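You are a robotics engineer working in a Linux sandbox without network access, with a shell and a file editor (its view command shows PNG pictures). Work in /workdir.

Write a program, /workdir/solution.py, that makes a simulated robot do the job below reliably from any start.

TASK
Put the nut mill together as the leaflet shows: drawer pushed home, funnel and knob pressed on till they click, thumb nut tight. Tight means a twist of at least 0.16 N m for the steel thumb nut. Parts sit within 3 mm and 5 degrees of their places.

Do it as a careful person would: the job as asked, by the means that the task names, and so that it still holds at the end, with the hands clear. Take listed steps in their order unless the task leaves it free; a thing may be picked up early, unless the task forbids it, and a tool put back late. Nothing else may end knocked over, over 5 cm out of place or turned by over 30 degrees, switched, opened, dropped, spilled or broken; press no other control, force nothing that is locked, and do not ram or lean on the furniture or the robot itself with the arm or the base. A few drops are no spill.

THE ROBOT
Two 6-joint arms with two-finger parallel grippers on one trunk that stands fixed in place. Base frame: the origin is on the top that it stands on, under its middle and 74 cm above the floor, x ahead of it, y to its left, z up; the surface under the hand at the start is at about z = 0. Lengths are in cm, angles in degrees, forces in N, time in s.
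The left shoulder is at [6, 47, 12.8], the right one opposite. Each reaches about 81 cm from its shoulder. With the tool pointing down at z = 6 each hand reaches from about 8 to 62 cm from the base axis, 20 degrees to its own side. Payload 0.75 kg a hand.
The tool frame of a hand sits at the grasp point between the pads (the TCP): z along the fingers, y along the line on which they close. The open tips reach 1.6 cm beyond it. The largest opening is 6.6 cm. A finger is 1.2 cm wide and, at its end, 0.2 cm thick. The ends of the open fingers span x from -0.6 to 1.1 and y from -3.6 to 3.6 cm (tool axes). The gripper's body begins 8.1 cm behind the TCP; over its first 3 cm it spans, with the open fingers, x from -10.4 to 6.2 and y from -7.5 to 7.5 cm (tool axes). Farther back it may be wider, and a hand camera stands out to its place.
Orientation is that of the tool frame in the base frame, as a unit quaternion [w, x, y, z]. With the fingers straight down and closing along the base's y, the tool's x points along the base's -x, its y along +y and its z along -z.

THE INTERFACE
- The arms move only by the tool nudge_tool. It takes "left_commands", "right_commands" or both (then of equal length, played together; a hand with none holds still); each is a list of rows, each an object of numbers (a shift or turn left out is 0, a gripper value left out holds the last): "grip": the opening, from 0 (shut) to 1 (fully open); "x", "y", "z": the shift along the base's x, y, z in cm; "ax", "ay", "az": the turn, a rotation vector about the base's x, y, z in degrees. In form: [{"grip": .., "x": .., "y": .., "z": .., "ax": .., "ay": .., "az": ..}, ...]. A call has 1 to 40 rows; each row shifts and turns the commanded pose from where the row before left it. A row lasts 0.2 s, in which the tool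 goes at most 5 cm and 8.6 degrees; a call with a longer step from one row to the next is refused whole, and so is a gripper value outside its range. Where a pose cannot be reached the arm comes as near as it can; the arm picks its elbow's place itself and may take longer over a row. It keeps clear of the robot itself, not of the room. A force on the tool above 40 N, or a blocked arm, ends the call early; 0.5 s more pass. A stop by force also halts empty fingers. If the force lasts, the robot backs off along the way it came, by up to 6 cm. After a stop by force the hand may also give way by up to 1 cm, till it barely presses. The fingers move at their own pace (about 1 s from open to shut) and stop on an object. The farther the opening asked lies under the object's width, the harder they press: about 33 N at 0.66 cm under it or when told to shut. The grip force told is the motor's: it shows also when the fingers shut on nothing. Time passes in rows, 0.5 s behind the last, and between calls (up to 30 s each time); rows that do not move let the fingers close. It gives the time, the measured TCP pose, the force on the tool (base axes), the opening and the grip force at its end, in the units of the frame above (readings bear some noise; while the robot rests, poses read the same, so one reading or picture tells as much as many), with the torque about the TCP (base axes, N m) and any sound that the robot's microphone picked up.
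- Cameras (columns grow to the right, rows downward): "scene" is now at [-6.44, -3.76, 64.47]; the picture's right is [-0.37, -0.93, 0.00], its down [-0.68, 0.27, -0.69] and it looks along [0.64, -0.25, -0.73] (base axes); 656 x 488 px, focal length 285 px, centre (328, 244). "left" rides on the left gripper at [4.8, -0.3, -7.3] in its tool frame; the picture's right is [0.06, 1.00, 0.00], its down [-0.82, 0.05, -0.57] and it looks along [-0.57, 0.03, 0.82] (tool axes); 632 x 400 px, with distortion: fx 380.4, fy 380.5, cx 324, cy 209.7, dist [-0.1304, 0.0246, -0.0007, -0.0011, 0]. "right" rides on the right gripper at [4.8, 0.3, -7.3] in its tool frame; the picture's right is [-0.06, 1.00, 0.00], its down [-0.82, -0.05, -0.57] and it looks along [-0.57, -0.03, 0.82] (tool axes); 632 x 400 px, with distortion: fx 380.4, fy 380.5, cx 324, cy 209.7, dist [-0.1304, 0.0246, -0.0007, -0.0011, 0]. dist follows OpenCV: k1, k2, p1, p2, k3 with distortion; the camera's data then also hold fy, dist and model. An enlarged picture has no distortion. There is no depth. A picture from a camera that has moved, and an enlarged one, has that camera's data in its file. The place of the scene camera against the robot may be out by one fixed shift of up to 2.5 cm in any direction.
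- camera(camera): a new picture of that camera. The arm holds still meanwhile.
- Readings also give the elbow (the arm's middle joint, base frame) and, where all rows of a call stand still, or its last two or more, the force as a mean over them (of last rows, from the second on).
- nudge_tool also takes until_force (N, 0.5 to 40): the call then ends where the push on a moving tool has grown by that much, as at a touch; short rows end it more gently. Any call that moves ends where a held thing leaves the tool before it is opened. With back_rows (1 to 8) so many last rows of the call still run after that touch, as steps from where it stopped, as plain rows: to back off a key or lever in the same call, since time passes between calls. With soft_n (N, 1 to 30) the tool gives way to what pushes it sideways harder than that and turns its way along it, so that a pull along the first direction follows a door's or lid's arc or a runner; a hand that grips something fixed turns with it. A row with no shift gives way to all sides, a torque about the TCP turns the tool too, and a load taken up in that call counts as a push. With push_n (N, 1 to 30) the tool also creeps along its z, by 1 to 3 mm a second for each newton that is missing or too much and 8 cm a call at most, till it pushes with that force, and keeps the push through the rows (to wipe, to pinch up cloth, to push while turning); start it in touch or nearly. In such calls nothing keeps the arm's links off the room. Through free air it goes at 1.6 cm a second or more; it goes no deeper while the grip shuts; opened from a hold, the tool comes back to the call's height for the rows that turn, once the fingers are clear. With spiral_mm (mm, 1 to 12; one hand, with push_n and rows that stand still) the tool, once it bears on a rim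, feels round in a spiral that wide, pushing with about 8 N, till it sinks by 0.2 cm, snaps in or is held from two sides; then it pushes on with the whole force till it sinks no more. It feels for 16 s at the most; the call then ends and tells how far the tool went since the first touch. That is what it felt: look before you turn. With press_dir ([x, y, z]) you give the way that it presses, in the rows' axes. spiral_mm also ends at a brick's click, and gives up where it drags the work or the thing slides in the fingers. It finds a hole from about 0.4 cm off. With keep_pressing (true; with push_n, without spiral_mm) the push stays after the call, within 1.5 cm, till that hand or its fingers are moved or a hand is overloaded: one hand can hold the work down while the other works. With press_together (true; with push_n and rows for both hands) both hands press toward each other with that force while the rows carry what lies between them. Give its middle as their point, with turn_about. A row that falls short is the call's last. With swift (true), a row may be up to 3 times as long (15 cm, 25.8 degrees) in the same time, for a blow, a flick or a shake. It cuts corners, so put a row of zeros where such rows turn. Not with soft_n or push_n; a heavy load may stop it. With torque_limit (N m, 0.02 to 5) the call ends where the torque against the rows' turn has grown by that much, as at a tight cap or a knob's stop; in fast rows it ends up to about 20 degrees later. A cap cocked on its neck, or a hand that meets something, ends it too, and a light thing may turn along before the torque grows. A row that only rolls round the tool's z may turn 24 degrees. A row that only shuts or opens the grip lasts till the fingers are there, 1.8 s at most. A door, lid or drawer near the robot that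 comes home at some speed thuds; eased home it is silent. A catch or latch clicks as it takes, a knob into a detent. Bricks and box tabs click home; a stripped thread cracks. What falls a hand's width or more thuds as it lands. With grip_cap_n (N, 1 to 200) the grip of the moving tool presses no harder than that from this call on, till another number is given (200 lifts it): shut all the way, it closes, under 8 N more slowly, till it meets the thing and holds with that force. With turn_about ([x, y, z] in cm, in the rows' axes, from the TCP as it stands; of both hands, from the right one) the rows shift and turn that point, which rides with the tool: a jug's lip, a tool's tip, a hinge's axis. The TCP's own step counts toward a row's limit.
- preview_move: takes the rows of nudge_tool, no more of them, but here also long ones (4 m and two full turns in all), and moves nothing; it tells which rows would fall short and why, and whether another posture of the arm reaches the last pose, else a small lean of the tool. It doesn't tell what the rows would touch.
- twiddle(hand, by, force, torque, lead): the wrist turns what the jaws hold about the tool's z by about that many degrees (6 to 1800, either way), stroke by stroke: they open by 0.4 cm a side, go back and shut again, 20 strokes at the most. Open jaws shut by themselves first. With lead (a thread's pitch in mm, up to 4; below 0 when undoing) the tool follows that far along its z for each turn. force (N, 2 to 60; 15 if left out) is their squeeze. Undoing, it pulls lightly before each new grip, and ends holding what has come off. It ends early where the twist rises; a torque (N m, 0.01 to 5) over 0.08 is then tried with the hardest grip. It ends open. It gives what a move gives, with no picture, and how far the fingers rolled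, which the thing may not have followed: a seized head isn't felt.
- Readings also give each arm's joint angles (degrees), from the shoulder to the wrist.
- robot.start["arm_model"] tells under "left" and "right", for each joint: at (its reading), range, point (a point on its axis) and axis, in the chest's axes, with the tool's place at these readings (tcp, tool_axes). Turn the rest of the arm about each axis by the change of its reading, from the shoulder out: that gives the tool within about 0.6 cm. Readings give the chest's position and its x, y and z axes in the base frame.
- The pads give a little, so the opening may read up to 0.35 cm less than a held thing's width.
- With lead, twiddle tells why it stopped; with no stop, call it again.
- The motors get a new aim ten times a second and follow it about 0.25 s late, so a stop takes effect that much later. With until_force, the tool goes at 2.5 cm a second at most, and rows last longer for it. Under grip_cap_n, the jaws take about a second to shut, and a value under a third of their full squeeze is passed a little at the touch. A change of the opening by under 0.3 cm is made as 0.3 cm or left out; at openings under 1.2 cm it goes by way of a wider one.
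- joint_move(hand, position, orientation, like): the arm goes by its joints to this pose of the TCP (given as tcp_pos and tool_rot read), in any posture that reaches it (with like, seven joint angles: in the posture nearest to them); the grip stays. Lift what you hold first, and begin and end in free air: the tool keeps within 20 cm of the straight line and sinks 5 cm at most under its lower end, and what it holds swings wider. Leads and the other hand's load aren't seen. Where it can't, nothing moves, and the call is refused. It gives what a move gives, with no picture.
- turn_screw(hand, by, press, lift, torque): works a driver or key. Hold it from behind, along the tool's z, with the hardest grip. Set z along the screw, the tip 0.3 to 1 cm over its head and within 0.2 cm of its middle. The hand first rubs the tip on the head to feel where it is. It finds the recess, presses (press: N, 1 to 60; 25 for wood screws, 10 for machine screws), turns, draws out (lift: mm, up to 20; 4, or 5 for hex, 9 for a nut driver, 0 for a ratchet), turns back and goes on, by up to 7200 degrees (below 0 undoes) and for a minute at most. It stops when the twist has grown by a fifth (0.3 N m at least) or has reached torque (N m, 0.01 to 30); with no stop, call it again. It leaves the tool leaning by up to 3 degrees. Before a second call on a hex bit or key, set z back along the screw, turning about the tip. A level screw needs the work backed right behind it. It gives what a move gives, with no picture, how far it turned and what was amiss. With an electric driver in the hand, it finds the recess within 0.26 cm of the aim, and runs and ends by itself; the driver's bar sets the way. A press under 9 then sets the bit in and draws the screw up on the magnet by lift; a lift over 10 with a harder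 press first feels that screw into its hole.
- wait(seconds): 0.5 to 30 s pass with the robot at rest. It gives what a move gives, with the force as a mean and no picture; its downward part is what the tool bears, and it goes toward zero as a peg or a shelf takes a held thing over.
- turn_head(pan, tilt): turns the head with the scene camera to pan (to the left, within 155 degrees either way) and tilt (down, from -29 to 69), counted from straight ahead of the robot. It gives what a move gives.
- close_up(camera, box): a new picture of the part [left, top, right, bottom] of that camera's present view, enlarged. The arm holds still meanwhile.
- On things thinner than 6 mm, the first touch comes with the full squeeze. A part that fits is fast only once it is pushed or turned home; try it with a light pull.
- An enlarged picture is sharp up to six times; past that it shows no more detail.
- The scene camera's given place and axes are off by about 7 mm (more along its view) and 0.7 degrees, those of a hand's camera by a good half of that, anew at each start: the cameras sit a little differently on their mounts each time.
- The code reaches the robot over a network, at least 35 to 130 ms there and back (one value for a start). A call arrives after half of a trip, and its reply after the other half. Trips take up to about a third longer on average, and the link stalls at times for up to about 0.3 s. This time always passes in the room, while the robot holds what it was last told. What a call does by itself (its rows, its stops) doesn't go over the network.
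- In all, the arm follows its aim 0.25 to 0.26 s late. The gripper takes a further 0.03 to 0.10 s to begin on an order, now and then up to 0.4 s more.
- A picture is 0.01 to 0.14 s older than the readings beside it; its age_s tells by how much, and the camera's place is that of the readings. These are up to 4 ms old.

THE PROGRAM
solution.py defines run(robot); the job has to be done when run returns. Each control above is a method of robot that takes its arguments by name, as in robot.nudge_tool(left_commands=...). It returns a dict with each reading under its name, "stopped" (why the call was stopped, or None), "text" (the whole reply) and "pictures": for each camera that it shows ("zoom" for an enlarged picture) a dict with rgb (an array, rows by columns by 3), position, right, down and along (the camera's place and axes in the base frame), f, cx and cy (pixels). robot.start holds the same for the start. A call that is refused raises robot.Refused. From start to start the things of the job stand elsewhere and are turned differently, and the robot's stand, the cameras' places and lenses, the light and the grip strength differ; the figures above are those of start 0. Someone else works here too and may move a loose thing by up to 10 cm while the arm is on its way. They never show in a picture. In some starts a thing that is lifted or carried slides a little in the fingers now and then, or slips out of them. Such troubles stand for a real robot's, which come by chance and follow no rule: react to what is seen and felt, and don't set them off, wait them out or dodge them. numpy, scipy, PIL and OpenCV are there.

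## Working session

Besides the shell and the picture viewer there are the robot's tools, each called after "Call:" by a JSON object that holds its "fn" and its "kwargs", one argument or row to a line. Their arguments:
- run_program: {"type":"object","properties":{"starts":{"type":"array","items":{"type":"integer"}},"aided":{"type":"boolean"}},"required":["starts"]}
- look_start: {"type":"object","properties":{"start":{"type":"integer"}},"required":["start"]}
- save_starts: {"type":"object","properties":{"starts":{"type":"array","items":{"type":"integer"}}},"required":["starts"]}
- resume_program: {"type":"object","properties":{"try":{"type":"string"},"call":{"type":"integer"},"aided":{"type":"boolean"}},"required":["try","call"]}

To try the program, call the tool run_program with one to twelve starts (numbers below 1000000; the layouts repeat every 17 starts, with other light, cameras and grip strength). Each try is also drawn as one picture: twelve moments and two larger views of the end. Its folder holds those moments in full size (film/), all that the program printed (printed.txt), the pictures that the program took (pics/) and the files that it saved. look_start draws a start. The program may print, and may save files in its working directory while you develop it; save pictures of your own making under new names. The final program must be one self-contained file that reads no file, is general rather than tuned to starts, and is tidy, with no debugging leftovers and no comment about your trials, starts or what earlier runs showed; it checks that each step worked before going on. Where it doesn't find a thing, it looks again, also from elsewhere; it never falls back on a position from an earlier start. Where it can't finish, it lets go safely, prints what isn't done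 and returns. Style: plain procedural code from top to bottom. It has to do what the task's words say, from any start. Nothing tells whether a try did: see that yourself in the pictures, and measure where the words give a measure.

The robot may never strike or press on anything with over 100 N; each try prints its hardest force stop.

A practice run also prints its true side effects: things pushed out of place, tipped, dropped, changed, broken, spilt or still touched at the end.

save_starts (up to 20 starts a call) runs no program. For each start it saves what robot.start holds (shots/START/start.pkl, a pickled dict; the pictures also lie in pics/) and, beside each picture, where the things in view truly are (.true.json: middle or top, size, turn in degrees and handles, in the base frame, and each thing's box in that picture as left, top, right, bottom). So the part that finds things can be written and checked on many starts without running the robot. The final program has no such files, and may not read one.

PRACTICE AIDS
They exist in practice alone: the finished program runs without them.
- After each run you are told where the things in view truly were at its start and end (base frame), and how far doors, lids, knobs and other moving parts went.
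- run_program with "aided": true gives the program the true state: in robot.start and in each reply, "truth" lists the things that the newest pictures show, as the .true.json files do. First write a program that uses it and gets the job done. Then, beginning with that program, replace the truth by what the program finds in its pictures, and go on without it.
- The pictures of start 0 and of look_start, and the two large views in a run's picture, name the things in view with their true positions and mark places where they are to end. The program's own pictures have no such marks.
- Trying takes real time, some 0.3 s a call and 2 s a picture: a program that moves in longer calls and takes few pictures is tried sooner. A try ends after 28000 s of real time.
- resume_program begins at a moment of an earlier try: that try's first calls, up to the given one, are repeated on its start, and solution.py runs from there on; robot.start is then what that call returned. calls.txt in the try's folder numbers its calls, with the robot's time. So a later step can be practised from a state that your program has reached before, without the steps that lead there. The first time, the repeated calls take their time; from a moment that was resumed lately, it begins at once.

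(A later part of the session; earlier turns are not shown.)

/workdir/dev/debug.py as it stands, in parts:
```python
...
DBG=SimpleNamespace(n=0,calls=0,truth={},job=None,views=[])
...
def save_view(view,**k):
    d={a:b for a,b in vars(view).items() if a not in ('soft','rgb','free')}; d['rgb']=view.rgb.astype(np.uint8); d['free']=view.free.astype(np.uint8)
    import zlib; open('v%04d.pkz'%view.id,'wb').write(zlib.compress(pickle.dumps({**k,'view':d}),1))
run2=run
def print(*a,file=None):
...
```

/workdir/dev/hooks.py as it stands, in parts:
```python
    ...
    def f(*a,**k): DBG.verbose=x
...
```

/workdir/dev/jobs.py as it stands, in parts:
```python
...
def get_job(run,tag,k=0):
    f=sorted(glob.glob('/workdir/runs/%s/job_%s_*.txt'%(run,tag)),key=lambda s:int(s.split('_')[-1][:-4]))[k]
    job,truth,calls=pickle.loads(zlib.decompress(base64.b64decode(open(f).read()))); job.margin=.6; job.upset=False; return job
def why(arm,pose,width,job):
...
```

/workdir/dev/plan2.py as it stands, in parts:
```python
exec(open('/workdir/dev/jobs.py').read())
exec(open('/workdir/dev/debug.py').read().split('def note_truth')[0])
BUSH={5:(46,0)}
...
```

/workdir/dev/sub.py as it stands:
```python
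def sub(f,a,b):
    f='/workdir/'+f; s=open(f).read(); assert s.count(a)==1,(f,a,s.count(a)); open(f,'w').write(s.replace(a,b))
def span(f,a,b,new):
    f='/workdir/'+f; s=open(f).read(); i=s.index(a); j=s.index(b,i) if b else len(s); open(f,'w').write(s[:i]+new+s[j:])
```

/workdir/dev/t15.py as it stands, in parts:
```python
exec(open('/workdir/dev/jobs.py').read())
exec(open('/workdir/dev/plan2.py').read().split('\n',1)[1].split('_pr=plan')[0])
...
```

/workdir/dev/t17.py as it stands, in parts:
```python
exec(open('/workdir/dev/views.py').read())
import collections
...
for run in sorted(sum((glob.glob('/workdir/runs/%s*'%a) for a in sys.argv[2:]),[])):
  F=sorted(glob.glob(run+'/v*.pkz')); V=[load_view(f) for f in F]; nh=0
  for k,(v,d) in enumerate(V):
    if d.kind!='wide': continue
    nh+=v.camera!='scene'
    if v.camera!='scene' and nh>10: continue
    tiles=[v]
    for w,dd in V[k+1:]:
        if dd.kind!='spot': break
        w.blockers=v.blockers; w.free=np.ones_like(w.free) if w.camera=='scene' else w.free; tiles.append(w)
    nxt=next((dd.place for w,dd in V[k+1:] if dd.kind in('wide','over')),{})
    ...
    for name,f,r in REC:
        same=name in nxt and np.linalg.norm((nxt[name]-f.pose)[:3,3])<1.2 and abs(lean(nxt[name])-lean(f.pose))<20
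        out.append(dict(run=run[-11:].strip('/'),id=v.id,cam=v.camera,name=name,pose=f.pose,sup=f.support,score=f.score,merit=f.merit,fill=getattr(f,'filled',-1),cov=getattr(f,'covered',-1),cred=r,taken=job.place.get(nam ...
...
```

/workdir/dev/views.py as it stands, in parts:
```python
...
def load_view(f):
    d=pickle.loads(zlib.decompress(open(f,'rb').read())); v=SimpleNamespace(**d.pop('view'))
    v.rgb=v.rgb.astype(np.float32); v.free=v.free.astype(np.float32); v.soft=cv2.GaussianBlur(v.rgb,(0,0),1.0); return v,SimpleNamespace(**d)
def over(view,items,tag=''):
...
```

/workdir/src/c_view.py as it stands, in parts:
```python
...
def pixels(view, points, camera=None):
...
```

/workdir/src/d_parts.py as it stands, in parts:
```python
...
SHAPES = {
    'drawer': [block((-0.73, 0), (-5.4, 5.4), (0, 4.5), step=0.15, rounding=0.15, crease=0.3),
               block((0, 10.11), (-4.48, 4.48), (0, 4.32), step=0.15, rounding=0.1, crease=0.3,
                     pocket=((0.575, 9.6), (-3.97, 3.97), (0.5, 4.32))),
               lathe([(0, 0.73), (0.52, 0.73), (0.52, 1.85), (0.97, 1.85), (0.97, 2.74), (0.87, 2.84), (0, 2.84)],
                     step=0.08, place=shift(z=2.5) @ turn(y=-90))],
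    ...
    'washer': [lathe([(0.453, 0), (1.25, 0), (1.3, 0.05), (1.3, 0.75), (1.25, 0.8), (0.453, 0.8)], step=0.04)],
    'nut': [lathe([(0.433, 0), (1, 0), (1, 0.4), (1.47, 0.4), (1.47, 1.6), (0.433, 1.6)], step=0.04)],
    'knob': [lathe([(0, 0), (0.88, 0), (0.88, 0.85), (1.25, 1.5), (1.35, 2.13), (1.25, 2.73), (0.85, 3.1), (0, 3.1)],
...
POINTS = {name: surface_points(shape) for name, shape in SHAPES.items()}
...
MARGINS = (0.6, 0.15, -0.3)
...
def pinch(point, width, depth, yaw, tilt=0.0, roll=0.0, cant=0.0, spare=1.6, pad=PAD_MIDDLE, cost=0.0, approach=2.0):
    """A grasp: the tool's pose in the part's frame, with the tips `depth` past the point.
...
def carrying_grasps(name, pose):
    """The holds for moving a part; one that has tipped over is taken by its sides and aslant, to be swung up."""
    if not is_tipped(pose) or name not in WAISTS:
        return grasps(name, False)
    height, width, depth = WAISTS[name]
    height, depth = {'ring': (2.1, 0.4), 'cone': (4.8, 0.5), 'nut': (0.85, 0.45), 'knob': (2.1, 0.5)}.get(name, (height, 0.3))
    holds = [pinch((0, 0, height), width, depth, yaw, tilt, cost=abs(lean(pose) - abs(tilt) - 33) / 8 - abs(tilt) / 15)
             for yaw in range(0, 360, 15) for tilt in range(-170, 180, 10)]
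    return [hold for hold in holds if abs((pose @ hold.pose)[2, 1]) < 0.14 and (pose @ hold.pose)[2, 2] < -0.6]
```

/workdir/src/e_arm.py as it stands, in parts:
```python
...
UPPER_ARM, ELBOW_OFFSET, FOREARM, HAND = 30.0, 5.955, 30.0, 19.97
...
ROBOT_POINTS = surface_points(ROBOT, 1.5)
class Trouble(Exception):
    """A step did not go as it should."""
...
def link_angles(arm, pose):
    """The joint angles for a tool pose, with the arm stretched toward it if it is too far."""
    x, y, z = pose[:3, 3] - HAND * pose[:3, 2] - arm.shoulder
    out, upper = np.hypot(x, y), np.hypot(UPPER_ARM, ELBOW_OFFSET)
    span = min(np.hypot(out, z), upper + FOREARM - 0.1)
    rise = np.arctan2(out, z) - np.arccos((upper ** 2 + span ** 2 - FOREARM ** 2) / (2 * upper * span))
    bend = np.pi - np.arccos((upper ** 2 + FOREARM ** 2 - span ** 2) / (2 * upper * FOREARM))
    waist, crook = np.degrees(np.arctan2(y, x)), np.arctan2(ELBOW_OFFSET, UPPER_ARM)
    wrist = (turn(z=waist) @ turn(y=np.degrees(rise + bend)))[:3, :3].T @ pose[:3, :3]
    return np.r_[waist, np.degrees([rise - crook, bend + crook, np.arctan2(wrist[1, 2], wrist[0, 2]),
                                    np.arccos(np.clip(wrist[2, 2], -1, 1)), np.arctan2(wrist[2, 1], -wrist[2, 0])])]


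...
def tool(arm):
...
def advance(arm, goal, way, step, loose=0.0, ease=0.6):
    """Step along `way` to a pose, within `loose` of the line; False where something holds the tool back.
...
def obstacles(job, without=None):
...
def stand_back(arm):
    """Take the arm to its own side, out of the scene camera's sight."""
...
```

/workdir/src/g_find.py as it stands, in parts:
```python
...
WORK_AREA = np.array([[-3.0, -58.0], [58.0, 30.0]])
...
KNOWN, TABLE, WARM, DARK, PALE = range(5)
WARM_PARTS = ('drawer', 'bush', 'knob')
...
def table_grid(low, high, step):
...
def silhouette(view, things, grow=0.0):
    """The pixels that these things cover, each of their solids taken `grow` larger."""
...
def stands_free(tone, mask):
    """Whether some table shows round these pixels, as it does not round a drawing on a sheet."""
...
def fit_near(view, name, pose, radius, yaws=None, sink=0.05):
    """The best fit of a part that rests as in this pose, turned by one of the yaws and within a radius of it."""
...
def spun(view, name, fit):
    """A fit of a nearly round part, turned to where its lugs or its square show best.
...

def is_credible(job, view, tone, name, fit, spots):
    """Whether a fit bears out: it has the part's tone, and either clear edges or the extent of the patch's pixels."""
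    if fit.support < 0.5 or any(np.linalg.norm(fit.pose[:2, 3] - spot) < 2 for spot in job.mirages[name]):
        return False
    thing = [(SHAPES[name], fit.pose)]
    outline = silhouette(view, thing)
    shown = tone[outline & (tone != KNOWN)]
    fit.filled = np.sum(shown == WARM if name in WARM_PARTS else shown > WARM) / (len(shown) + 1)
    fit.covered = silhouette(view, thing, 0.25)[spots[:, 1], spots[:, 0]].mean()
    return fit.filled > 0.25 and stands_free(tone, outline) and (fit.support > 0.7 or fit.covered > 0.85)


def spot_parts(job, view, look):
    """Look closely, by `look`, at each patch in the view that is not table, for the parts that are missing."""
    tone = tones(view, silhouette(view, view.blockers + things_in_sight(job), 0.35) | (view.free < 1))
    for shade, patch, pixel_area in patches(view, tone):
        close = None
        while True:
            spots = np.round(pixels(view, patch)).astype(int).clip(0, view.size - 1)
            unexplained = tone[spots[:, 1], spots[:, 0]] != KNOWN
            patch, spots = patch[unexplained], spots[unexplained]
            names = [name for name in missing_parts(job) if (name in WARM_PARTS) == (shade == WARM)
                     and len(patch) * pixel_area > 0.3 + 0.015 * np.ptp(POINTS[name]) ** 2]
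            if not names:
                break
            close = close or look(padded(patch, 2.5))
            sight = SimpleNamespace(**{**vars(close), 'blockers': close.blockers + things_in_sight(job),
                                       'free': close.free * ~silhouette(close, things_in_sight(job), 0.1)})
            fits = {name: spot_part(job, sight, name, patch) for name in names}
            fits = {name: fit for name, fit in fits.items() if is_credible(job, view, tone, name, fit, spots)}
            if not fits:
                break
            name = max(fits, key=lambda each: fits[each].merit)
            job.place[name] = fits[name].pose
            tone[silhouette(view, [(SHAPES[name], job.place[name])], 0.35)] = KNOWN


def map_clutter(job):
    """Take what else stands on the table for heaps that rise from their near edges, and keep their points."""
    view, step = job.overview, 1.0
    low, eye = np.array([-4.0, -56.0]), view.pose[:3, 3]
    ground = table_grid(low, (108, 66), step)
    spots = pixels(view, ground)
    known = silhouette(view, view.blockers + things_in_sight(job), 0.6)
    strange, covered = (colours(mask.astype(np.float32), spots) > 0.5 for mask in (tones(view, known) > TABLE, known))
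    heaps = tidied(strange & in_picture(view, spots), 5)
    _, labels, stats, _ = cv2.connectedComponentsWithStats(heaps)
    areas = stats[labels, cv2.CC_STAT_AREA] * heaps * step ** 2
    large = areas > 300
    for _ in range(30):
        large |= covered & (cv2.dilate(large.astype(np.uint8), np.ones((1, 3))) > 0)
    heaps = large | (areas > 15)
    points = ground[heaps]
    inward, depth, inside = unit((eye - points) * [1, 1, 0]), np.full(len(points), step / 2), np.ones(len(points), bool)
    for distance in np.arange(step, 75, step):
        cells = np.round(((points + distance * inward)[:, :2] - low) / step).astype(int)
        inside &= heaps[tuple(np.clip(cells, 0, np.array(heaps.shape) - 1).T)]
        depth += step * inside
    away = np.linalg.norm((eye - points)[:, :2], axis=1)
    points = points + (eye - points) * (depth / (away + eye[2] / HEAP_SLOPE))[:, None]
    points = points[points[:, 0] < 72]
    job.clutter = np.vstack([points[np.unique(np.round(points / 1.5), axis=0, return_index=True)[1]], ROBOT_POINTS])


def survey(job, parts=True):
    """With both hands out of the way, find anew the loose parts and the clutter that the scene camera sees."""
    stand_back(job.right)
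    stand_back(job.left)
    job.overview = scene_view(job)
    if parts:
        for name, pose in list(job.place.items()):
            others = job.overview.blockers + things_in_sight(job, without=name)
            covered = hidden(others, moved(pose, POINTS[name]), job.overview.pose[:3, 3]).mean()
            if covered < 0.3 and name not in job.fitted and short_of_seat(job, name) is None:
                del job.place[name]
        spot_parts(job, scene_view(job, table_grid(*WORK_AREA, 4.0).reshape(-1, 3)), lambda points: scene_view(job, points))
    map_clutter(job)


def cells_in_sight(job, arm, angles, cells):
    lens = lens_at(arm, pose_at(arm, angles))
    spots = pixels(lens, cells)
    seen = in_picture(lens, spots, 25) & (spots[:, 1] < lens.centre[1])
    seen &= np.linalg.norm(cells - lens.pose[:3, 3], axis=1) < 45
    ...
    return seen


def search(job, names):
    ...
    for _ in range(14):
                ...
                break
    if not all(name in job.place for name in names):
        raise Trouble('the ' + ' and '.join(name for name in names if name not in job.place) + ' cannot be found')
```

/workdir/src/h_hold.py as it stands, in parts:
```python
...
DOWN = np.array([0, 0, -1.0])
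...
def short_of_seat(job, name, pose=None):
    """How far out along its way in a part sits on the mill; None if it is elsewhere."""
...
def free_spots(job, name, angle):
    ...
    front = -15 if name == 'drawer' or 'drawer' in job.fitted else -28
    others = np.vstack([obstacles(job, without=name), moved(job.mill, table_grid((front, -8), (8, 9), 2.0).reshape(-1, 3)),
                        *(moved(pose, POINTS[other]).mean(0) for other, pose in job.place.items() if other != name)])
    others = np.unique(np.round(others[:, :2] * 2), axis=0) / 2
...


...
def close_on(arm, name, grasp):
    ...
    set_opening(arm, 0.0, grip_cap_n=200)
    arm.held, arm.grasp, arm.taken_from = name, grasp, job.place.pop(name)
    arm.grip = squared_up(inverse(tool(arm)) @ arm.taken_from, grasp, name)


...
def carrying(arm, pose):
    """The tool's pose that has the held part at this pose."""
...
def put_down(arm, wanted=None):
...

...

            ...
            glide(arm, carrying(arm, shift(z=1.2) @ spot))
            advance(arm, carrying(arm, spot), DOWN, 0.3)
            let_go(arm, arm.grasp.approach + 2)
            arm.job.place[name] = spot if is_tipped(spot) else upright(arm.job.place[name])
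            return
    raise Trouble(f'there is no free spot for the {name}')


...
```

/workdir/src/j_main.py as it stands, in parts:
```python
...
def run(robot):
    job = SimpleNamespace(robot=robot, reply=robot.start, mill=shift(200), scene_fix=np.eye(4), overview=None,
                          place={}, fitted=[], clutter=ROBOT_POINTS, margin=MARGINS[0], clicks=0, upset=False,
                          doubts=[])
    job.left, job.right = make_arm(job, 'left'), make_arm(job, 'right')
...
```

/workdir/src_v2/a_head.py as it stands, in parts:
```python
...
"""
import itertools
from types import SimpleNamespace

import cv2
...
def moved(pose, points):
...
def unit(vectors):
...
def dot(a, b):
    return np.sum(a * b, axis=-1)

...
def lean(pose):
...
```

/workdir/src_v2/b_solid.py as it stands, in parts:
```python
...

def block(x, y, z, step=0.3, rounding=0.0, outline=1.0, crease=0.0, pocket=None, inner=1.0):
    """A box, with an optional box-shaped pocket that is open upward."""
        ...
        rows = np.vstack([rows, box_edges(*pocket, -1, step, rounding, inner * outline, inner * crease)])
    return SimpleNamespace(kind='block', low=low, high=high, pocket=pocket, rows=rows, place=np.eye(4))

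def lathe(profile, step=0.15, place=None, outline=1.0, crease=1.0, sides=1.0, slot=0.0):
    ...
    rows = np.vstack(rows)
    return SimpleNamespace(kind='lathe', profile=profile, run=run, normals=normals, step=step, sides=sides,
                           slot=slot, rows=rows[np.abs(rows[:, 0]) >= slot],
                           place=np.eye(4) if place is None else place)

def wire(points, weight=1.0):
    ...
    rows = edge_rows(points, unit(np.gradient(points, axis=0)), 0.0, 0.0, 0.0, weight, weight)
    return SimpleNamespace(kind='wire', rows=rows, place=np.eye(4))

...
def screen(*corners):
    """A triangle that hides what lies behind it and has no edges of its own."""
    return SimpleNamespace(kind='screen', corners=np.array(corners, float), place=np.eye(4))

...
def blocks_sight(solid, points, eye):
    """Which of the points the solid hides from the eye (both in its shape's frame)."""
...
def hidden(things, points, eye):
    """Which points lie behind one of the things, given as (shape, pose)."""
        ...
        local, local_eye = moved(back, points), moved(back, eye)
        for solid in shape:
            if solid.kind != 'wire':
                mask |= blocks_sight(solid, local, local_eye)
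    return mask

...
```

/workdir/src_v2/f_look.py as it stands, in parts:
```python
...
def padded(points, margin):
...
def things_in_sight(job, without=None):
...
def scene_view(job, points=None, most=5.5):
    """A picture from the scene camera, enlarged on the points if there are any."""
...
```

```bash
cd /workdir && python3 - <<'E'
exec(open('dev/sub.py').read())
sub('src/a_head.py',"return np.sum(a * b, axis=-1)","return np.einsum('...i,...i', a, b)")
sub('src/b_solid.py',"""def block(x, y, z,""","""def make_solid(kind, extent, place=None, **fields):
    \"\"\"A piece of a shape, with a ball round the points that span it.\"\"\"
    middle = (extent.min(0) + extent.max(0)) / 2
    return SimpleNamespace(kind=kind, middle=middle, radius=np.linalg.norm(extent - middle, axis=1).max() + 0.2,
                           place=np.eye(4) if place is None else place, **fields)


def block(x, y, z,""")
sub('src/b_solid.py',"return SimpleNamespace(kind='block', low=low, high=high, pocket=pocket, rows=rows, place=np.eye(4))","return make_solid('block', np.array([low, high]), low=low, high=high, pocket=pocket, rows=rows)")
sub('src/b_solid.py',"""    return SimpleNamespace(kind='lathe', profile=profile, run=run, normals=normals, step=step, sides=sides,
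                           slot=slot, rows=rows[np.abs(rows[:, 0]) >= slot],
                           place=np.eye(4) if place is None else place)""","""    return make_solid('lathe', rows[:, :3], place, profile=profile, run=run, normals=normals, step=step, sides=sides,
                      slot=slot, rows=rows[np.abs(rows[:, 0]) >= slot])""")
sub('src/b_solid.py',"return SimpleNamespace(kind='wire', rows=rows, place=np.eye(4))","return make_solid('wire', points, rows=rows)")
sub('src/b_solid.py',"return SimpleNamespace(kind='screen', corners=np.array(corners, float), place=np.eye(4))","return make_solid('screen', np.array(corners), corners=np.array(corners))")
sub('src/b_solid.py',"""        for solid in shape:
            if solid.kind != 'wire':
                mask |= blocks_sight(solid, local, local_eye)
""","""        sights = unit(local - local_eye)
        for solid in shape:
            to_middle = moved(solid.place, solid.middle) - local_eye
            along = sights @ to_middle
            near = (along * along > to_middle @ to_middle - solid.radius ** 2) & (along > -solid.radius)
            if solid.kind != 'wire' and near.any():
                mask[near] |= blocks_sight(solid, local[near], local_eye)
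""")
sub('dev/views.py',"    v.rgb=v.rgb.astype","""    for shape,_ in v.blockers:
        for s in shape:
            if not hasattr(s,'middle'): e=s.corners if s.kind=='screen' else s.rows[:,:3]; s.middle=(e.min(0)+e.max(0))/2; s.radius=np.linalg.norm(np.ptp(e,axis=0))/2+.2
    v.rgb=v.rgb.astype""")
E
export OMP_NUM_THREADS=1 OPENBLAS_NUM_THREADS=1; (time python3 dev/t17.py a 029 030 032_start0 > /tmp/a.txt 2>&1 &  python3 dev/t17.py b 031 032_start2 032_start4 032_start7 > /tmp/b.txt 2>&1; wait; cat /tmp/a.txt /tmp/b.txt)
```

```text
Still running in the background as job /tmp/bash_jobs.1000/831de8d3d89c (pid 7897).bash:  7903 Killed                     python3 dev/t17.py a 029 030 032_start0 > /tmp/a.txt 2>&1

real	2m7.501s
user	1m44.569s
sys	0m7.849s
```

```bash
cd /workdir; ps aux | grep t17 | head; free -g; cat /tmp/a.txt /tmp/b.txt; ls -la /tmp/spot_*; du -sh runs; df -h /workdir | tail -1
```

```text
agent     8067 12.8  0.0   4320  2548 ?        S    05:26   0:03 grep t17
               total        used        free      shared  buff/cache   available
Mem:               3           2           1           0           0           1
Swap:              0           0           0
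031_start17 40 scene now missed ['cone']
031_start19 41 scene now missed ['cone']
031_start20 40 scene now missed ['cone']
031_start21 40 scene now missed ['cone']
031_start21 80 scene now missed ['cone']
031_start21 223 scene now missed ['cone']
031_start21 241 scene now missed ['cone']
031_start21 258 scene now missed ['cone']
031_start21 276 scene now missed ['cone']
031_start21 293 scene now missed ['cone']
031_start21 311 scene now missed ['cone']
031_start21 329 scene now missed ['cone']
031_start21 347 scene now missed ['cone']
031_start22 38 scene now missed ['cone']
031_start23 39 scene now missed ['cone']
031_start25 39 scene now missed ['cone']
031_start25 210 scene now missed ['cone']
031_start25 297 scene now missed ['cone']
031_start25 397 scene now missed ['cone']
031_start25 494 scene now missed ['cone']
031_start25 595 scene now missed ['cone']
031_start25 692 scene now missed ['cone']
031_start25 783 scene now missed ['cone']
031_start25 888 scene now missed ['cone']
031_start26 41 scene now missed ['cone']
031_start26 101 scene now missed ['cone']
-rw-r--r-- 1 agent agent  19963 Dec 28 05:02 /tmp/spot_a.pkl
-rw-r--r-- 1 agent agent 129978 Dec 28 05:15 /tmp/spot_b.pkl
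-rw-r--r-- 1 agent agent   6511 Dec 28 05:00 /tmp/spot_p.pkl
6.7G	runs
/dev/vda        252G  8.1G   74G  10% /
```

```bash
cd /workdir; cat > dev/t18.py <<'E'
import pickle,sys,numpy as np,collections
np.set_printoptions(precision=2,suppress=True,linewidth=200)
D=sum((pickle.load(open('/tmp/spot_%s.pkl'%a,'rb')) for a in sys.argv[1]),[])
G=collections.defaultdict(list)
for d in D:
    if d['same']: G[d['name'],d['cam']=='scene',d['pose'][2,2]>.7].append([d[k] for k in ('sup','score','merit','fill','cov')])
for k in sorted(G): print(k,len(G[k]),'min',np.min(G[k],0),'med',np.median(G[k],0))
seen=set()
for d in D:
    key=(d['run'],d['name'],*np.round(d['pose'][:2,3]/2))
    if not d['same'] and (d['taken'] or (len(sys.argv)>2 and d['sup']>.68)) and key not in seen:
        seen.add(key); print(d['run'],d['id'],d['cam'],d['name'],d['pose'][:2,3].round(0),'lean %.0f'%np.degrees(np.arccos(np.clip(d['pose'][2,2],-1,1))),np.array([d[k] for k in ('sup','score','merit','fill','cov')]),'TAKEN'*d['taken'])
E
python3 dev/t18.py ab
```

```text
('bush', True, np.True_) 23 min [ 0.78  0.66 30.13  0.76  0.  ] med [ 0.88  0.73 59.7   0.83  1.  ]
('cone', True, np.True_) 51 min [ 0.84  0.53 62.73  0.13  0.  ] med [ 0.9   0.58 79.38  0.2   1.  ]
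('crank', False, np.True_) 2 min [ 0.73  0.46 38.58  0.91  0.  ] med [ 0.74  0.49 44.91  0.93  0.  ]
('crank', True, np.True_) 37 min [ 0.73  0.57 97.99  0.71  0.03] med [  0.78   0.6  101.43   0.78   1.  ]
('drawer', True, np.True_) 10 min [  0.78   0.5  195.73   0.9    0.99] med [  0.8    0.56 231.68   0.93   1.  ]
('funnel', True, np.True_) 31 min [  0.71   0.56 147.91   0.46   0.  ] med [  0.84   0.65 317.74   0.6    1.  ]
('knob', True, np.True_) 31 min [ 0.77  0.58 36.12  0.82  1.  ] med [ 0.94  0.68 43.95  0.85  1.  ]
('nut', True, np.True_) 35 min [ 0.85  0.5  36.48  0.63  0.  ] med [ 0.95  0.56 54.27  0.75  1.  ]
('ring', True, np.True_) 29 min [  0.85   0.61 133.84   0.66   1.  ] med [  0.88   0.65 174.7    0.75   1.  ]
('washer', True, np.True_) 29 min [ 0.87  0.75 65.16  0.68  0.  ] med [ 0.94  0.82 80.01  0.72  1.  ]
029_start1 125 scene drawer [15.  4.] lean 0 [  0.82   0.56 239.72   0.92   1.  ] TAKEN
029_start1 125 scene ring [49. 12.] lean 0 [  0.87   0.65 154.53   0.79   1.  ] TAKEN
029_start1 125 scene bush [39.  0.] lean 0 [ 0.95  0.78 50.17  0.85  1.  ] TAKEN
029_start1 280 scene ring [40.  7.] lean 0 [  0.87   0.68 171.81   0.76   1.  ] TAKEN
029_start1 394 scene funnel [ 36. -33.] lean 0 [  0.83   0.66 317.12   0.55   1.  ] TAKEN
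029_start1 394 scene ring [21.  0.] lean 0 [  0.92   0.75 215.12   0.67   1.  ] TAKEN
029_start1 394 scene knob [ 33. -48.] lean 0 [ 0.96  0.69 39.77  0.85  1.  ] TAKEN
029_start1 394 scene nut [ 14. -26.] lean 0 [ 0.95  0.58 53.97  0.74  1.  ] TAKEN
029_start1 394 scene washer [  4. -32.] lean 0 [  0.95   0.83 107.27   0.8    1.  ] TAKEN
029_start1 394 scene cone [12. -6.] lean 0 [ 0.88  0.57 82.03  0.31  1.  ] TAKEN
031_start21 80 scene drawer [26. -1.] lean 0 [  0.93   0.64 242.51   0.96   1.  ] TAKEN
031_start21 80 scene bush [33.  8.] lean 0 [ 0.94  0.78 55.25  0.83  1.  ] TAKEN
031_start21 365 scene funnel [ 34. -37.] lean 0 [  0.84   0.68 324.38   0.58   1.  ] TAKEN
031_start21 365 scene ring [49.  6.] lean 0 [  0.86   0.63 135.52   0.79   1.  ] TAKEN
031_start21 365 scene crank [ 33. -49.] lean 0 [ 0.82  0.6  98.52  0.78  1.  ] TAKEN
031_start21 365 scene knob [ 13. -32.] lean 0 [ 0.95  0.68 44.09  0.85  1.  ] TAKEN
031_start21 365 scene nut [ 18. -28.] lean 0 [ 0.98  0.56 47.74  0.74  1.  ] TAKEN
031_start21 365 scene washer [ 46. -29.] lean 0 [ 0.97  0.85 65.19  0.72  1.  ] TAKEN
031_start23 39 scene washer [35. 12.] lean 0 [0.57 0.26 7.78 0.65 0.91] TAKEN
031_start25 989 scene ring [32.  1.] lean 0 [  0.89   0.65 180.69   0.68   1.  ] TAKEN
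031_start25 989 scene crank [ 27. -28.] lean 0 [  0.76   0.63 146.29   0.72   1.  ] TAKEN
031_start25 989 scene nut [  8. -32.] lean 0 [ 0.93  0.54 54.08  0.77  1.  ] TAKEN
031_start25 989 scene knob [ 15. -27.] lean 0 [ 0.77  0.59 40.24  0.88  1.  ] TAKEN
031_start25 989 scene washer [ 25. -40.] lean 0 [ 0.92  0.78 79.92  0.69  1.  ] TAKEN
031_start25 989 scene bush [16. 15.] lean 0 [ 0.86  0.73 63.59  0.82  1.  ] TAKEN
031_start25 989 scene funnel [ 39. -36.] lean 0 [  0.73   0.57 160.64   0.63   0.24] TAKEN
031_start26 41 scene washer [47. 12.] lean 90 [ 0.54  0.34 17.34  0.72  0.99] TAKEN
031_start26 101 scene drawer [37. -2.] lean 0 [  0.86   0.58 232.09   0.94   1.  ] TAKEN
031_start26 177 scene drawer [32. -3.] lean 0 [  0.84   0.54 216.44   0.93   1.  ] TAKEN
031_start26 177 scene ring [45. -5.] lean 0 [  0.91   0.68 200.08   0.75   1.  ] TAKEN
031_start26 177 scene funnel [ 43. -40.] lean 0 [  0.86   0.63 317.32   0.59   0.02] TAKEN
031_start26 177 scene crank [ 26. -37.] lean 0 [  0.78   0.6  141.82   0.73   1.  ] TAKEN
031_start26 177 scene knob [ 18. -33.] lean 0 [ 0.88  0.64 49.34  0.86  1.  ] TAKEN
031_start26 177 scene nut [15. -6.] lean 0 [  0.93   0.74 103.3    0.85   1.  ] TAKEN
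031_start26 177 scene bush [ 16. -14.] lean 0 [ 0.89  0.71 69.85  0.83  1.  ] TAKEN
```

```bash
cd /workdir; python3 - <<'E'
exec(open('dev/sub.py').read())
sub('src/g_find.py',"return fit.filled > 0.25 and stands_free(tone, outline) and (fit.support > 0.7 or fit.covered > 0.85)","""return (fit.filled > (0.08 if name == 'cone' else 0.25) and stands_free(tone, outline)
            and (fit.support > 0.7 and fit.score > 0.42 or fit.score > 0.36 and fit.covered > 0.85))""")
sub('dev/t17.py',"V=[load_view(f) for f in F]; nh=0","V=[(f,load_view(f)[1]) for f in F]; nh=0; ns=0")
sub('dev/t17.py',"""    nh+=v.camera!='scene'
    if v.camera!='scene' and nh>10: continue
""","""    v=load_view(v)[0]; nh+=v.camera!='scene'; ns+=v.camera=='scene'
    if (v.camera!='scene' and nh>12) or (v.camera=='scene' and ns>(12 if '032' in run else 3)): continue
""")
sub('dev/t17.py',"        w.blockers=v.blockers;","        w=load_view(w)[0]; w.blockers=v.blockers;")
sub('dev/t17.py',"same=name in nxt and np.linalg.norm((nxt[name]-f.pose)[:3,3])<1.2 and abs(lean(nxt[name])-lean(f.pose))<20","same=any(name in p and np.linalg.norm((p[name]-f.pose)[:3,3])<1.2 and abs(lean(p[name])-lean(f.pose))<20 for p in [getattr(dd,'place',{}) for w,dd in V]+[{dd.name:dd.pose} for w,dd in V if dd.kind=='near'])")
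E
export OMP_NUM_THREADS=1 OPENBLAS_NUM_THREADS=1; (python3 dev/t17.py a 029 030 032_start0 > /tmp/a.txt 2>&1 &  python3 dev/t17.py b 031 032_start2 032_start4 032_start7 > /tmp/b.txt 2>&1; wait; cat /tmp/a.txt /tmp/b.txt; python3 dev/t18.py ab)
```

```text
Still running in the background as job /tmp/bash_jobs.1000/4fbd459b277a (pid 8108).
```

```bash
cd /workdir; grep -E "^\[(136[5-9]|13[789].|14[0-3].|149[4-9]|15..)\] (take|fit_near| adv| set|grip|MOVED|relay)" runs/032_start0/log.txt | cut -c1-130; python3 dev/slips.py 032; cat /tmp/a.txt /tmp/b.txt
```

```text
[1365] relay nut right 12.69 -30.40 -120 margin 0.6
[1365] take right nut cost 6.625 [ 76.  26.  95. -14.  45.  43.]
[1367] fit_near nut 0.09 452 0.17 -0.20 1.00 0.00 o 220
[1389] relay nut right 20.66 -3.19 163 margin 0.6
[1389] take right nut cost 0.375 [ 78.   6. 132.  14.  72.  14.]
[1391] fit_near nut 0.55 391 -0.28 0.07 0.23 0.00 o 226
[1395]  settle True 2 0.04 -0.11 -0.27
[1397]  advance True 2 -0.03 -0.12 -0.13 F 0.60 1.70 3.30 
[1397]  settle True 0 0.02 -0.04 0.04
[1422] relay nut right 20.66 -3.19 163 margin 0.6
[1422] take right nut cost 0.375 [ 81.   6. 132.  13.  73.  12.]
[1425] fit_near nut 0.44 379 -0.19 0.24 0.25 0.00 o 232
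[1428]  settle True 1 -0.11 -0.10 -0.06
[1430]  advance True 2 -0.07 -0.06 -0.14 F 1.30 1.20 4.20 
[1430]  settle True 0 -0.02 0.02 0.03
[1433] MOVED nut [11.2, -30.8, 1.5] [11.9, -31.2, 1.5] tilt 90
[1494] relay nut right 20.66 -3.19 163 margin 0.6
[1494] take right nut cost 0.375 [ 64.   4. 135.   4.  73.   1.]
[1496] fit_near nut 0.56 376 -0.19 -0.07 -0.04 0.00 o 244
[1499]  settle True 1 0.00 -0.04 -0.01
[1501]  advance True 2 -0.09 -0.09 -0.13 F 0.40 1.40 4.50 
[1501]  settle True 0 -0.04 -0.01 0.04
[1504] grip nut w 2.82 0.63 257 -0.14 -0.02 0.08 -0.47 -0.10 0.21 o 245
[1506] grip nut w 2.82 0.68 235 -0.02 -0.01 0.56 0.33 1.06 -0.14 o 246
[1508]  advance True 1 0.00 -0.00 -0.27 F -0.70 1.10 4.20 part z 0.07
[1509] MOVED nut [19.3, -3.0, 1.1] [18.9, -3.2, 0.8] tilt 0
/032_start0 1399 right 6 stopped in row 6  [5.85, -26.82, 2.7] [5.7, -27.27, 9.34] 2.82 0.0 []
/032_start0 1432 right 6 stopped in row 5  [5.25, -26.99, 2.68] [5.06, -27.38, 8.99] 2.84 0.0 []
/032_start4 590 right 23 stopped in row 14 [17.61, -29.65, 8.77] [10.4, -32.39, 6.59] 2.9 0.0 []
030_start11 42 scene now missed ['cone']
031_start29 40 scene now missed ['knob']
031_start29 79 right now missed ['bush']
```

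```bash
cd /workdir; cat /tmp/bash_jobs.1000/4fbd459b277a/stdout; python3 dev/ov.py 032_start0 3 .7 226 232 244 245 246 220
```

```text
030_start11 42 scene now missed ['cone']
031_start29 40 scene now missed ['knob']
031_start29 79 right now missed ['bush']
('bush', False, np.True_) 3 min [ 0.65  0.44 19.98  0.    0.  ] med [ 0.76  0.59 43.83  0.44  1.  ]
('bush', True, np.False_) 3 min [ 0.72  0.55 22.73  0.81  1.  ] med [ 0.87  0.64 34.04  0.82  1.  ]
('bush', True, np.True_) 103 min [ 0.71  0.6  24.04  0.76  0.  ] med [ 0.91  0.73 57.98  0.82  1.  ]
('cone', False, np.False_) 2 min [ 0.8   0.48 45.71  0.57  1.  ] med [ 0.83  0.5  50.07  0.6   1.  ]
('cone', False, np.True_) 1 min [ 0.75  0.53 84.06  0.45  1.  ] med [ 0.75  0.53 84.06  0.45  1.  ]
('cone', True, np.False_) 2 min [ 0.76  0.45 43.3   0.46  1.  ] med [ 0.79  0.47 46.51  0.49  1.  ]
('cone', True, np.True_) 107 min [ 0.84  0.49 17.74  0.1   0.  ] med [ 0.89  0.57 75.4   0.19  1.  ]
('crank', False, np.True_) 2 min [ 0.73  0.46 38.58  0.91  0.  ] med [ 0.74  0.49 44.91  0.93  0.  ]
('crank', True, np.True_) 111 min [ 0.52  0.37 42.38  0.4   0.  ] med [  0.78   0.59 120.47   0.75   1.  ]
('drawer', False, np.True_) 1 min [ 0.79  0.66 48.32  0.93  1.  ] med [ 0.79  0.66 48.32  0.93  1.  ]
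('drawer', True, np.True_) 81 min [  0.76   0.48 188.89   0.88   0.99] med [  0.82   0.56 217.22   0.94   1.  ]
('funnel', True, np.False_) 3 min [  0.78   0.64 165.62   0.56   1.  ] med [  0.85   0.64 189.85   0.63   1.  ]
('funnel', True, np.True_) 97 min [ 0.63  0.53 74.49  0.39  0.  ] med [  0.84   0.65 338.71   0.59   1.  ]
('knob', False, np.True_) 2 min [ 0.98  0.77 46.63  0.91  1.  ] med [ 0.98  0.79 48.01  0.92  1.  ]
('knob', True, np.False_) 7 min [ 0.82  0.68 21.43  0.    0.  ] med [ 0.84  0.7  21.64  0.    0.  ]
('knob', True, np.True_) 86 min [ 0.55  0.58 13.03  0.    0.  ] med [ 0.93  0.67 44.89  0.85  1.  ]
('nut', False, np.False_) 2 min [ 0.65  0.37 16.27  0.27  1.  ] med [ 0.68  0.41 18.04  0.35  1.  ]
('nut', False, np.True_) 3 min [ 0.81  0.73 40.74  0.3   0.86] med [ 0.84  0.75 85.86  0.97  1.  ]
('nut', True, np.False_) 1 min [ 0.64  0.42 29.16  0.31  1.  ] med [ 0.64  0.42 29.16  0.31  1.  ]
('nut', True, np.True_) 109 min [ 0.78  0.49 19.89  0.58  0.  ] med [ 0.94  0.59 56.25  0.72  1.  ]
('ring', True, np.False_) 3 min [  0.81   0.54 106.89   0.83   0.  ] med [  0.83   0.65 114.97   0.84   0.99]
('ring', True, np.True_) 91 min [  0.74   0.52 124.35   0.55   1.  ] med [  0.88   0.66 175.22   0.74   1.  ]
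('washer', False, np.True_) 2 min [ 0.8   0.65 72.98  0.85  1.  ] med [ 0.82  0.66 77.27  0.86  1.  ]
('washer', True, np.True_) 97 min [ 0.87  0.75 46.22  0.62  0.  ] med [ 0.92  0.81 83.26  0.69  1.  ]
030_start13 43 scene nut [ 45. -36.] lean 90 [ 0.54  0.4  18.93  0.28  0.99] TAKEN
032_start0 313 right cone [ 35. -31.] lean 95 [ 0.76  0.51 56.66  0.76  1.  ] TAKEN
032_start0 362 right cone [32. 21.] lean 0 [0.53 0.63 5.15 0.99 0.92] TAKEN
032_start0 369 right cone [ 35. -31.] lean 95 [ 0.68  0.39 31.96  0.73  1.  ] TAKEN
031_start29 415 scene funnel [ 31. -35.] lean 73 [  0.83   0.63 181.17   0.61   1.  ] TAKEN
031_start29 443 right funnel [ 31. -35.] lean 73 [ 0.99  0.84 85.46  0.6   0.72] TAKEN
031_start29 457 right funnel [28. 20.] lean 73 [0.54 0.69 8.73 0.92 1.  ] TAKEN
031_start30 41 scene nut [ 45. -36.] lean 90 [ 0.53  0.38 18.1   0.28  1.  ] TAKEN
032_start2 372 scene knob [47. -3.] lean 76 [ 0.91  0.69 35.58  0.88  1.  ] TAKEN
032_start2 372 scene nut [24.  6.] lean 0 [ 0.95  0.69 73.83  0.8   1.  ] TAKEN
032_start4 643 right nut [28. 21.] lean 90 [ 0.56  0.46 11.69  0.85  1.  ] TAKEN
032_start4 658 left nut [52. -6.] lean 0 [0.56 0.48 7.27 0.6  0.88] TAKEN
032_start7 466 right cone [ 52. -37.] lean 95 [ 0.65  0.77 14.51  0.98  0.97] TAKEN
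```

View /workdir/pics/a.png

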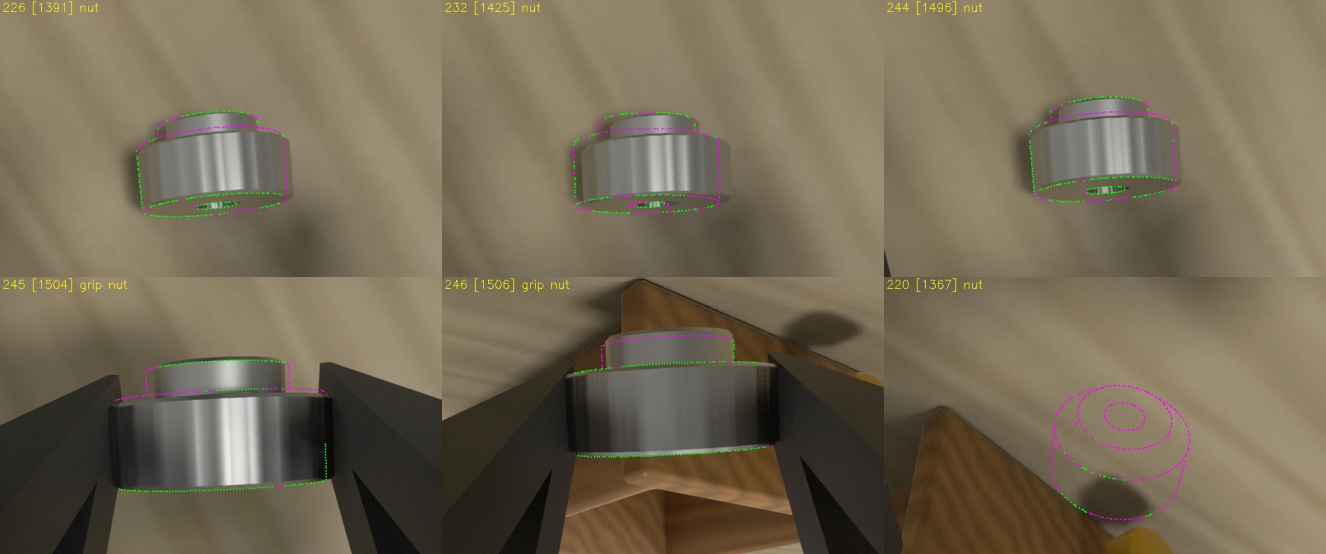

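```bash
cd /workdir; python3 dev/t14.py 030 nut | tail -1; python3 dev/t13.py 030 | grep nut; python3 - <<'E'
exec(open('dev/sub.py').read())
sub('src/d_parts.py',"[(0.433, 0), (1, 0), (1, 0.4), (1.47, 0.4), (1.47, 1.6), (0.433, 1.6)]","[(0.433, 0), (1, 0), (1, 0.5), (1.49, 0.5), (1.49, 1.56), (1.45, 1.6), (0.433, 1.6)]")
span('src/d_parts.py',"    height, depth = {'ring': (2.1","    holds = [pinch((0, 0, height), width, depth, yaw, tilt, cost","""    height *= 0.6 if lean(pose) > 135 else 0.8 if name in ('ring', 'cone') else 1.0
""")
span('src/g_find.py','def is_credible(','def spot_parts','''def is_credible(job, view, tone, name, fit, spots):
    """Whether a fit has the part's tone, and either clear edges or the extent of the patch with these pixels.

    The cone mirrors the table and may have any tone.
    """
    if fit.support < 0.6 or fit.merit < 15 or any(np.linalg.norm(fit.pose[:2, 3] - spot) < 2 for spot in job.mirages[name]):
        return False
    thing = [(SHAPES[name], fit.pose)]
    outline = silhouette(view, thing)
    shown = tone[outline & (tone != KNOWN)]
    toned = name == 'cone' or np.sum(shown == WARM if name in WARM_PARTS else shown > WARM) > len(shown) / 4
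    covers = silhouette(view, thing, 0.25)[spots[:, 1], spots[:, 0]].mean() > 0.85
    return toned and stands_free(tone, outline) and (fit.support > 0.7 and fit.score > 0.42 or covers and fit.score > 0.36)


''')
span('src/g_find.py','def survey(job, parts=True):','def cells_in_sight','''def is_still_there(job, name):
    """Whether a loose part shows where it was left; one that is hidden from the scene camera is taken to be there."""
    pose, points = job.place[name], moved(job.place[name], POINTS[name])
    others = job.overview.blockers + things_in_sight(job, without=name)
    if hidden(others, points, job.overview.pose[:3, 3]).mean() > 0.3:
        return True
    view = scene_view(job, padded(points, 2.5))
    view.blockers = others
    fit = spun(view, name, fit_near(view, name, pose, 0.6, sink=0.15))
    return fit.support > 0.6 and fit.score > 0.38 and np.linalg.norm((fit.pose - pose)[:3, 3]) < 1.0


def survey(job, parts=True):
    """With both hands out of the way, find anew the loose parts and the clutter that the scene camera sees."""
    stand_back(job.right)
    stand_back(job.left)
    job.overview = scene_view(job)
    if parts:
        for name in list(job.place):
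            if name not in job.fitted and short_of_seat(job, name) is None and not is_still_there(job, name):
                del job.place[name]
        spot_parts(job, scene_view(job, table_grid(*WORK_AREA, 4.0).reshape(-1, 3)), lambda points: scene_view(job, points))
    map_clutter(job)


''')
sub('src/g_find.py',"""    heaps = large | (areas > 15)
""","""    heaps = large | (areas > 15)
    job.specks = ground[~heaps & (areas > 2)]
""")
sub('src/g_find.py',"""    if not all(name in job.place for name in names):
        raise""","""    if not all(name in job.place for name in names):
        job.mirages.clear()
        raise""")
sub('src/h_hold.py',"""others = np.vstack([obstacles(job, without=name), moved(job.mill, table_grid((front, -8), (8, 9), 2.0).reshape(-1, 3)),
""","""lane = moved(job.mill, table_grid((front, -8), (8, 9), 2.0).reshape(-1, 3))
    others = np.vstack([obstacles(job, without=name), job.specks, lane,
""")
sub('src/h_hold.py',"""        del job.place[name]
        raise Trouble(f'the {name} is not where it was')""","""        job.mirages[name].append(job.place.pop(name)[:2, 3])
        raise Trouble(f'the {name} is not where it was')""")
sub('src/h_hold.py',"""    arm.held, arm.grasp, arm.taken_from = name, grasp, job.place.pop(name)
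""","""    arm.held, arm.grasp, arm.taken_from = name, grasp, job.place.pop(name)
    job.mirages[name].clear()
""")
sub('src/h_hold.py',"""            advance(arm, carrying(arm, spot), DOWN, 0.3)
            let_go""","""            advance(arm, carrying(arm, spot), DOWN, 0.3)
            if (tool(arm) @ arm.grip - spot)[2, 3] > 0.75:
                raise Trouble(f'something lies where the {name} was to be put down')
            let_go""")
sub('src/e_arm.py',"span = min(np.hypot(out, z), upper + FOREARM - 0.1)","span = np.clip(np.hypot(out, z), 2.0, upper + FOREARM - 0.1)")
sub('src/j_main.py',"""clutter=ROBOT_POINTS, margin=MARGINS[0], clicks=0, upset=False,
                          doubts=[])""","""clutter=ROBOT_POINTS, specks=ROBOT_POINTS, mirages=defaultdict(list),
                          margin=MARGINS[0], clicks=0, upset=False, doubts=[])""")
sub('src/a_head.py',"import itertools\n","import itertools\nfrom collections import defaultdict\n")
sub('dev/jobs.py',"job.upset=False;","job.upset=False; job.specks=getattr(job,'specks',ROBOT_POINTS); job.mirages=getattr(job,'mirages',defaultdict(list));")
sub('dev/debug.py',"pickle.dumps({**k,'view':d})","pickle.dumps({**k,'view':d,'truth':DBG.truth})")
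E
python3 dev/t14.py 030 nut | tail -3; python3 dev/t13.py 030 | grep nut; python3 dev/t15.py bush cone nut ring knob washer
```

```text
nut 21 [0.77 0.79 0.84 0.91 0.43 0.45 0.49 0.56]
('nut', 'right') 11 sup min/med 0.69 0.78 -> 0.71 0.79 z [-0.08 -0.03  0.01] -> [-0.17 -0.07  0.17] dxy 0.1
030_start16 97 nut 0.8 [-0.01  0.01 -0.01 -0.28  0.71  0.  ] -> 0.73 0.41 [ 0.02  0.   -0.06  0.24 -0.37  0.  ]
/030_start7 464 nut 0.79 [ 0.    0.   -0.01 -0.11  0.38 -0.  ] -> 0.72 0.44 [ 0.02  0.   -0.04 -0.05 -0.77 -0.  ]
nut 21 [0.72 0.74 0.77 0.8  0.41 0.44 0.46 0.49]
('nut', 'right') 11 sup min/med 0.7 0.78 -> 0.71 0.78 z [-0.03  0.02  0.07] -> [-0.05  0.03  0.11] dxy 0.01
bush 90: [r30/35>25 ok 1s] [r30/35>25 ok 1s] [r30/35>25 ok 1s] [r30/35>25 ok 1s] [r20/45>25 ok 0s] [r30/35>25 ok 0s] 
cone 95: [r25/70>0 ok 1s] [r25/70>0 ok 1s] [r35/60>0 ok 1s] [r35/60>0 ok 1s] [r25/70>0 ok 1s] [r35/60>0 ok 1s] 
nut 90: [r30/40>20 ok 1s] [r20/50>20 ok 1s] [r30/40>20 ok 1s] [r30/40>20 ok 1s] [r20/50>20 ok 1s] [r30/40>20 ok 1s] 
nut 180: [r40/50>90 r30/40>20 ok 8s] [r40/50>90 r30/40>20 ok 8s] [r40/50>90 r30/40>20 ok 8s] [r40/50>90 r30/40>20 ok 8s] [r40/50>90 r30/40>20 ok 5s] [r40/50>90 r30/40>20 ok 5s] 
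ring 90: [r30/45>15 ok 1s] [r30/45>15 ok 1s] [r30/45>15 ok 1s] [r30/45>15 ok 1s] [r20/55>15 ok 1s] [r30/45>15 ok 1s] 
ring 180: [r30/60>90 r30/45>15 ok 5s] [r30/60>90 r30/45>15 ok 6s] [r30/60>90 r30/45>15 ok 5s] [r30/60>90 r30/45>15 ok 6s] [r30/60>90 r30/45>15 ok 4s] [r30/60>90 r30/45>15 ok 4s] 
knob 76: [r26/44>6 ok 1s] [r26/44>6 ok 1s] [r36/34>6 ok 1s] [r36/34>6 ok 1s] [r26/44>6 ok 1s] [r36/34>6 ok 1s] 
washer 90: [r20/40>30 ok 1s] [r20/40>30 ok 1s] [r30/30>30 ok 1s] [r30/30>30 ok 1s] [r20/40>30 ok 1s] [r30/30>30 ok 1s] 
```

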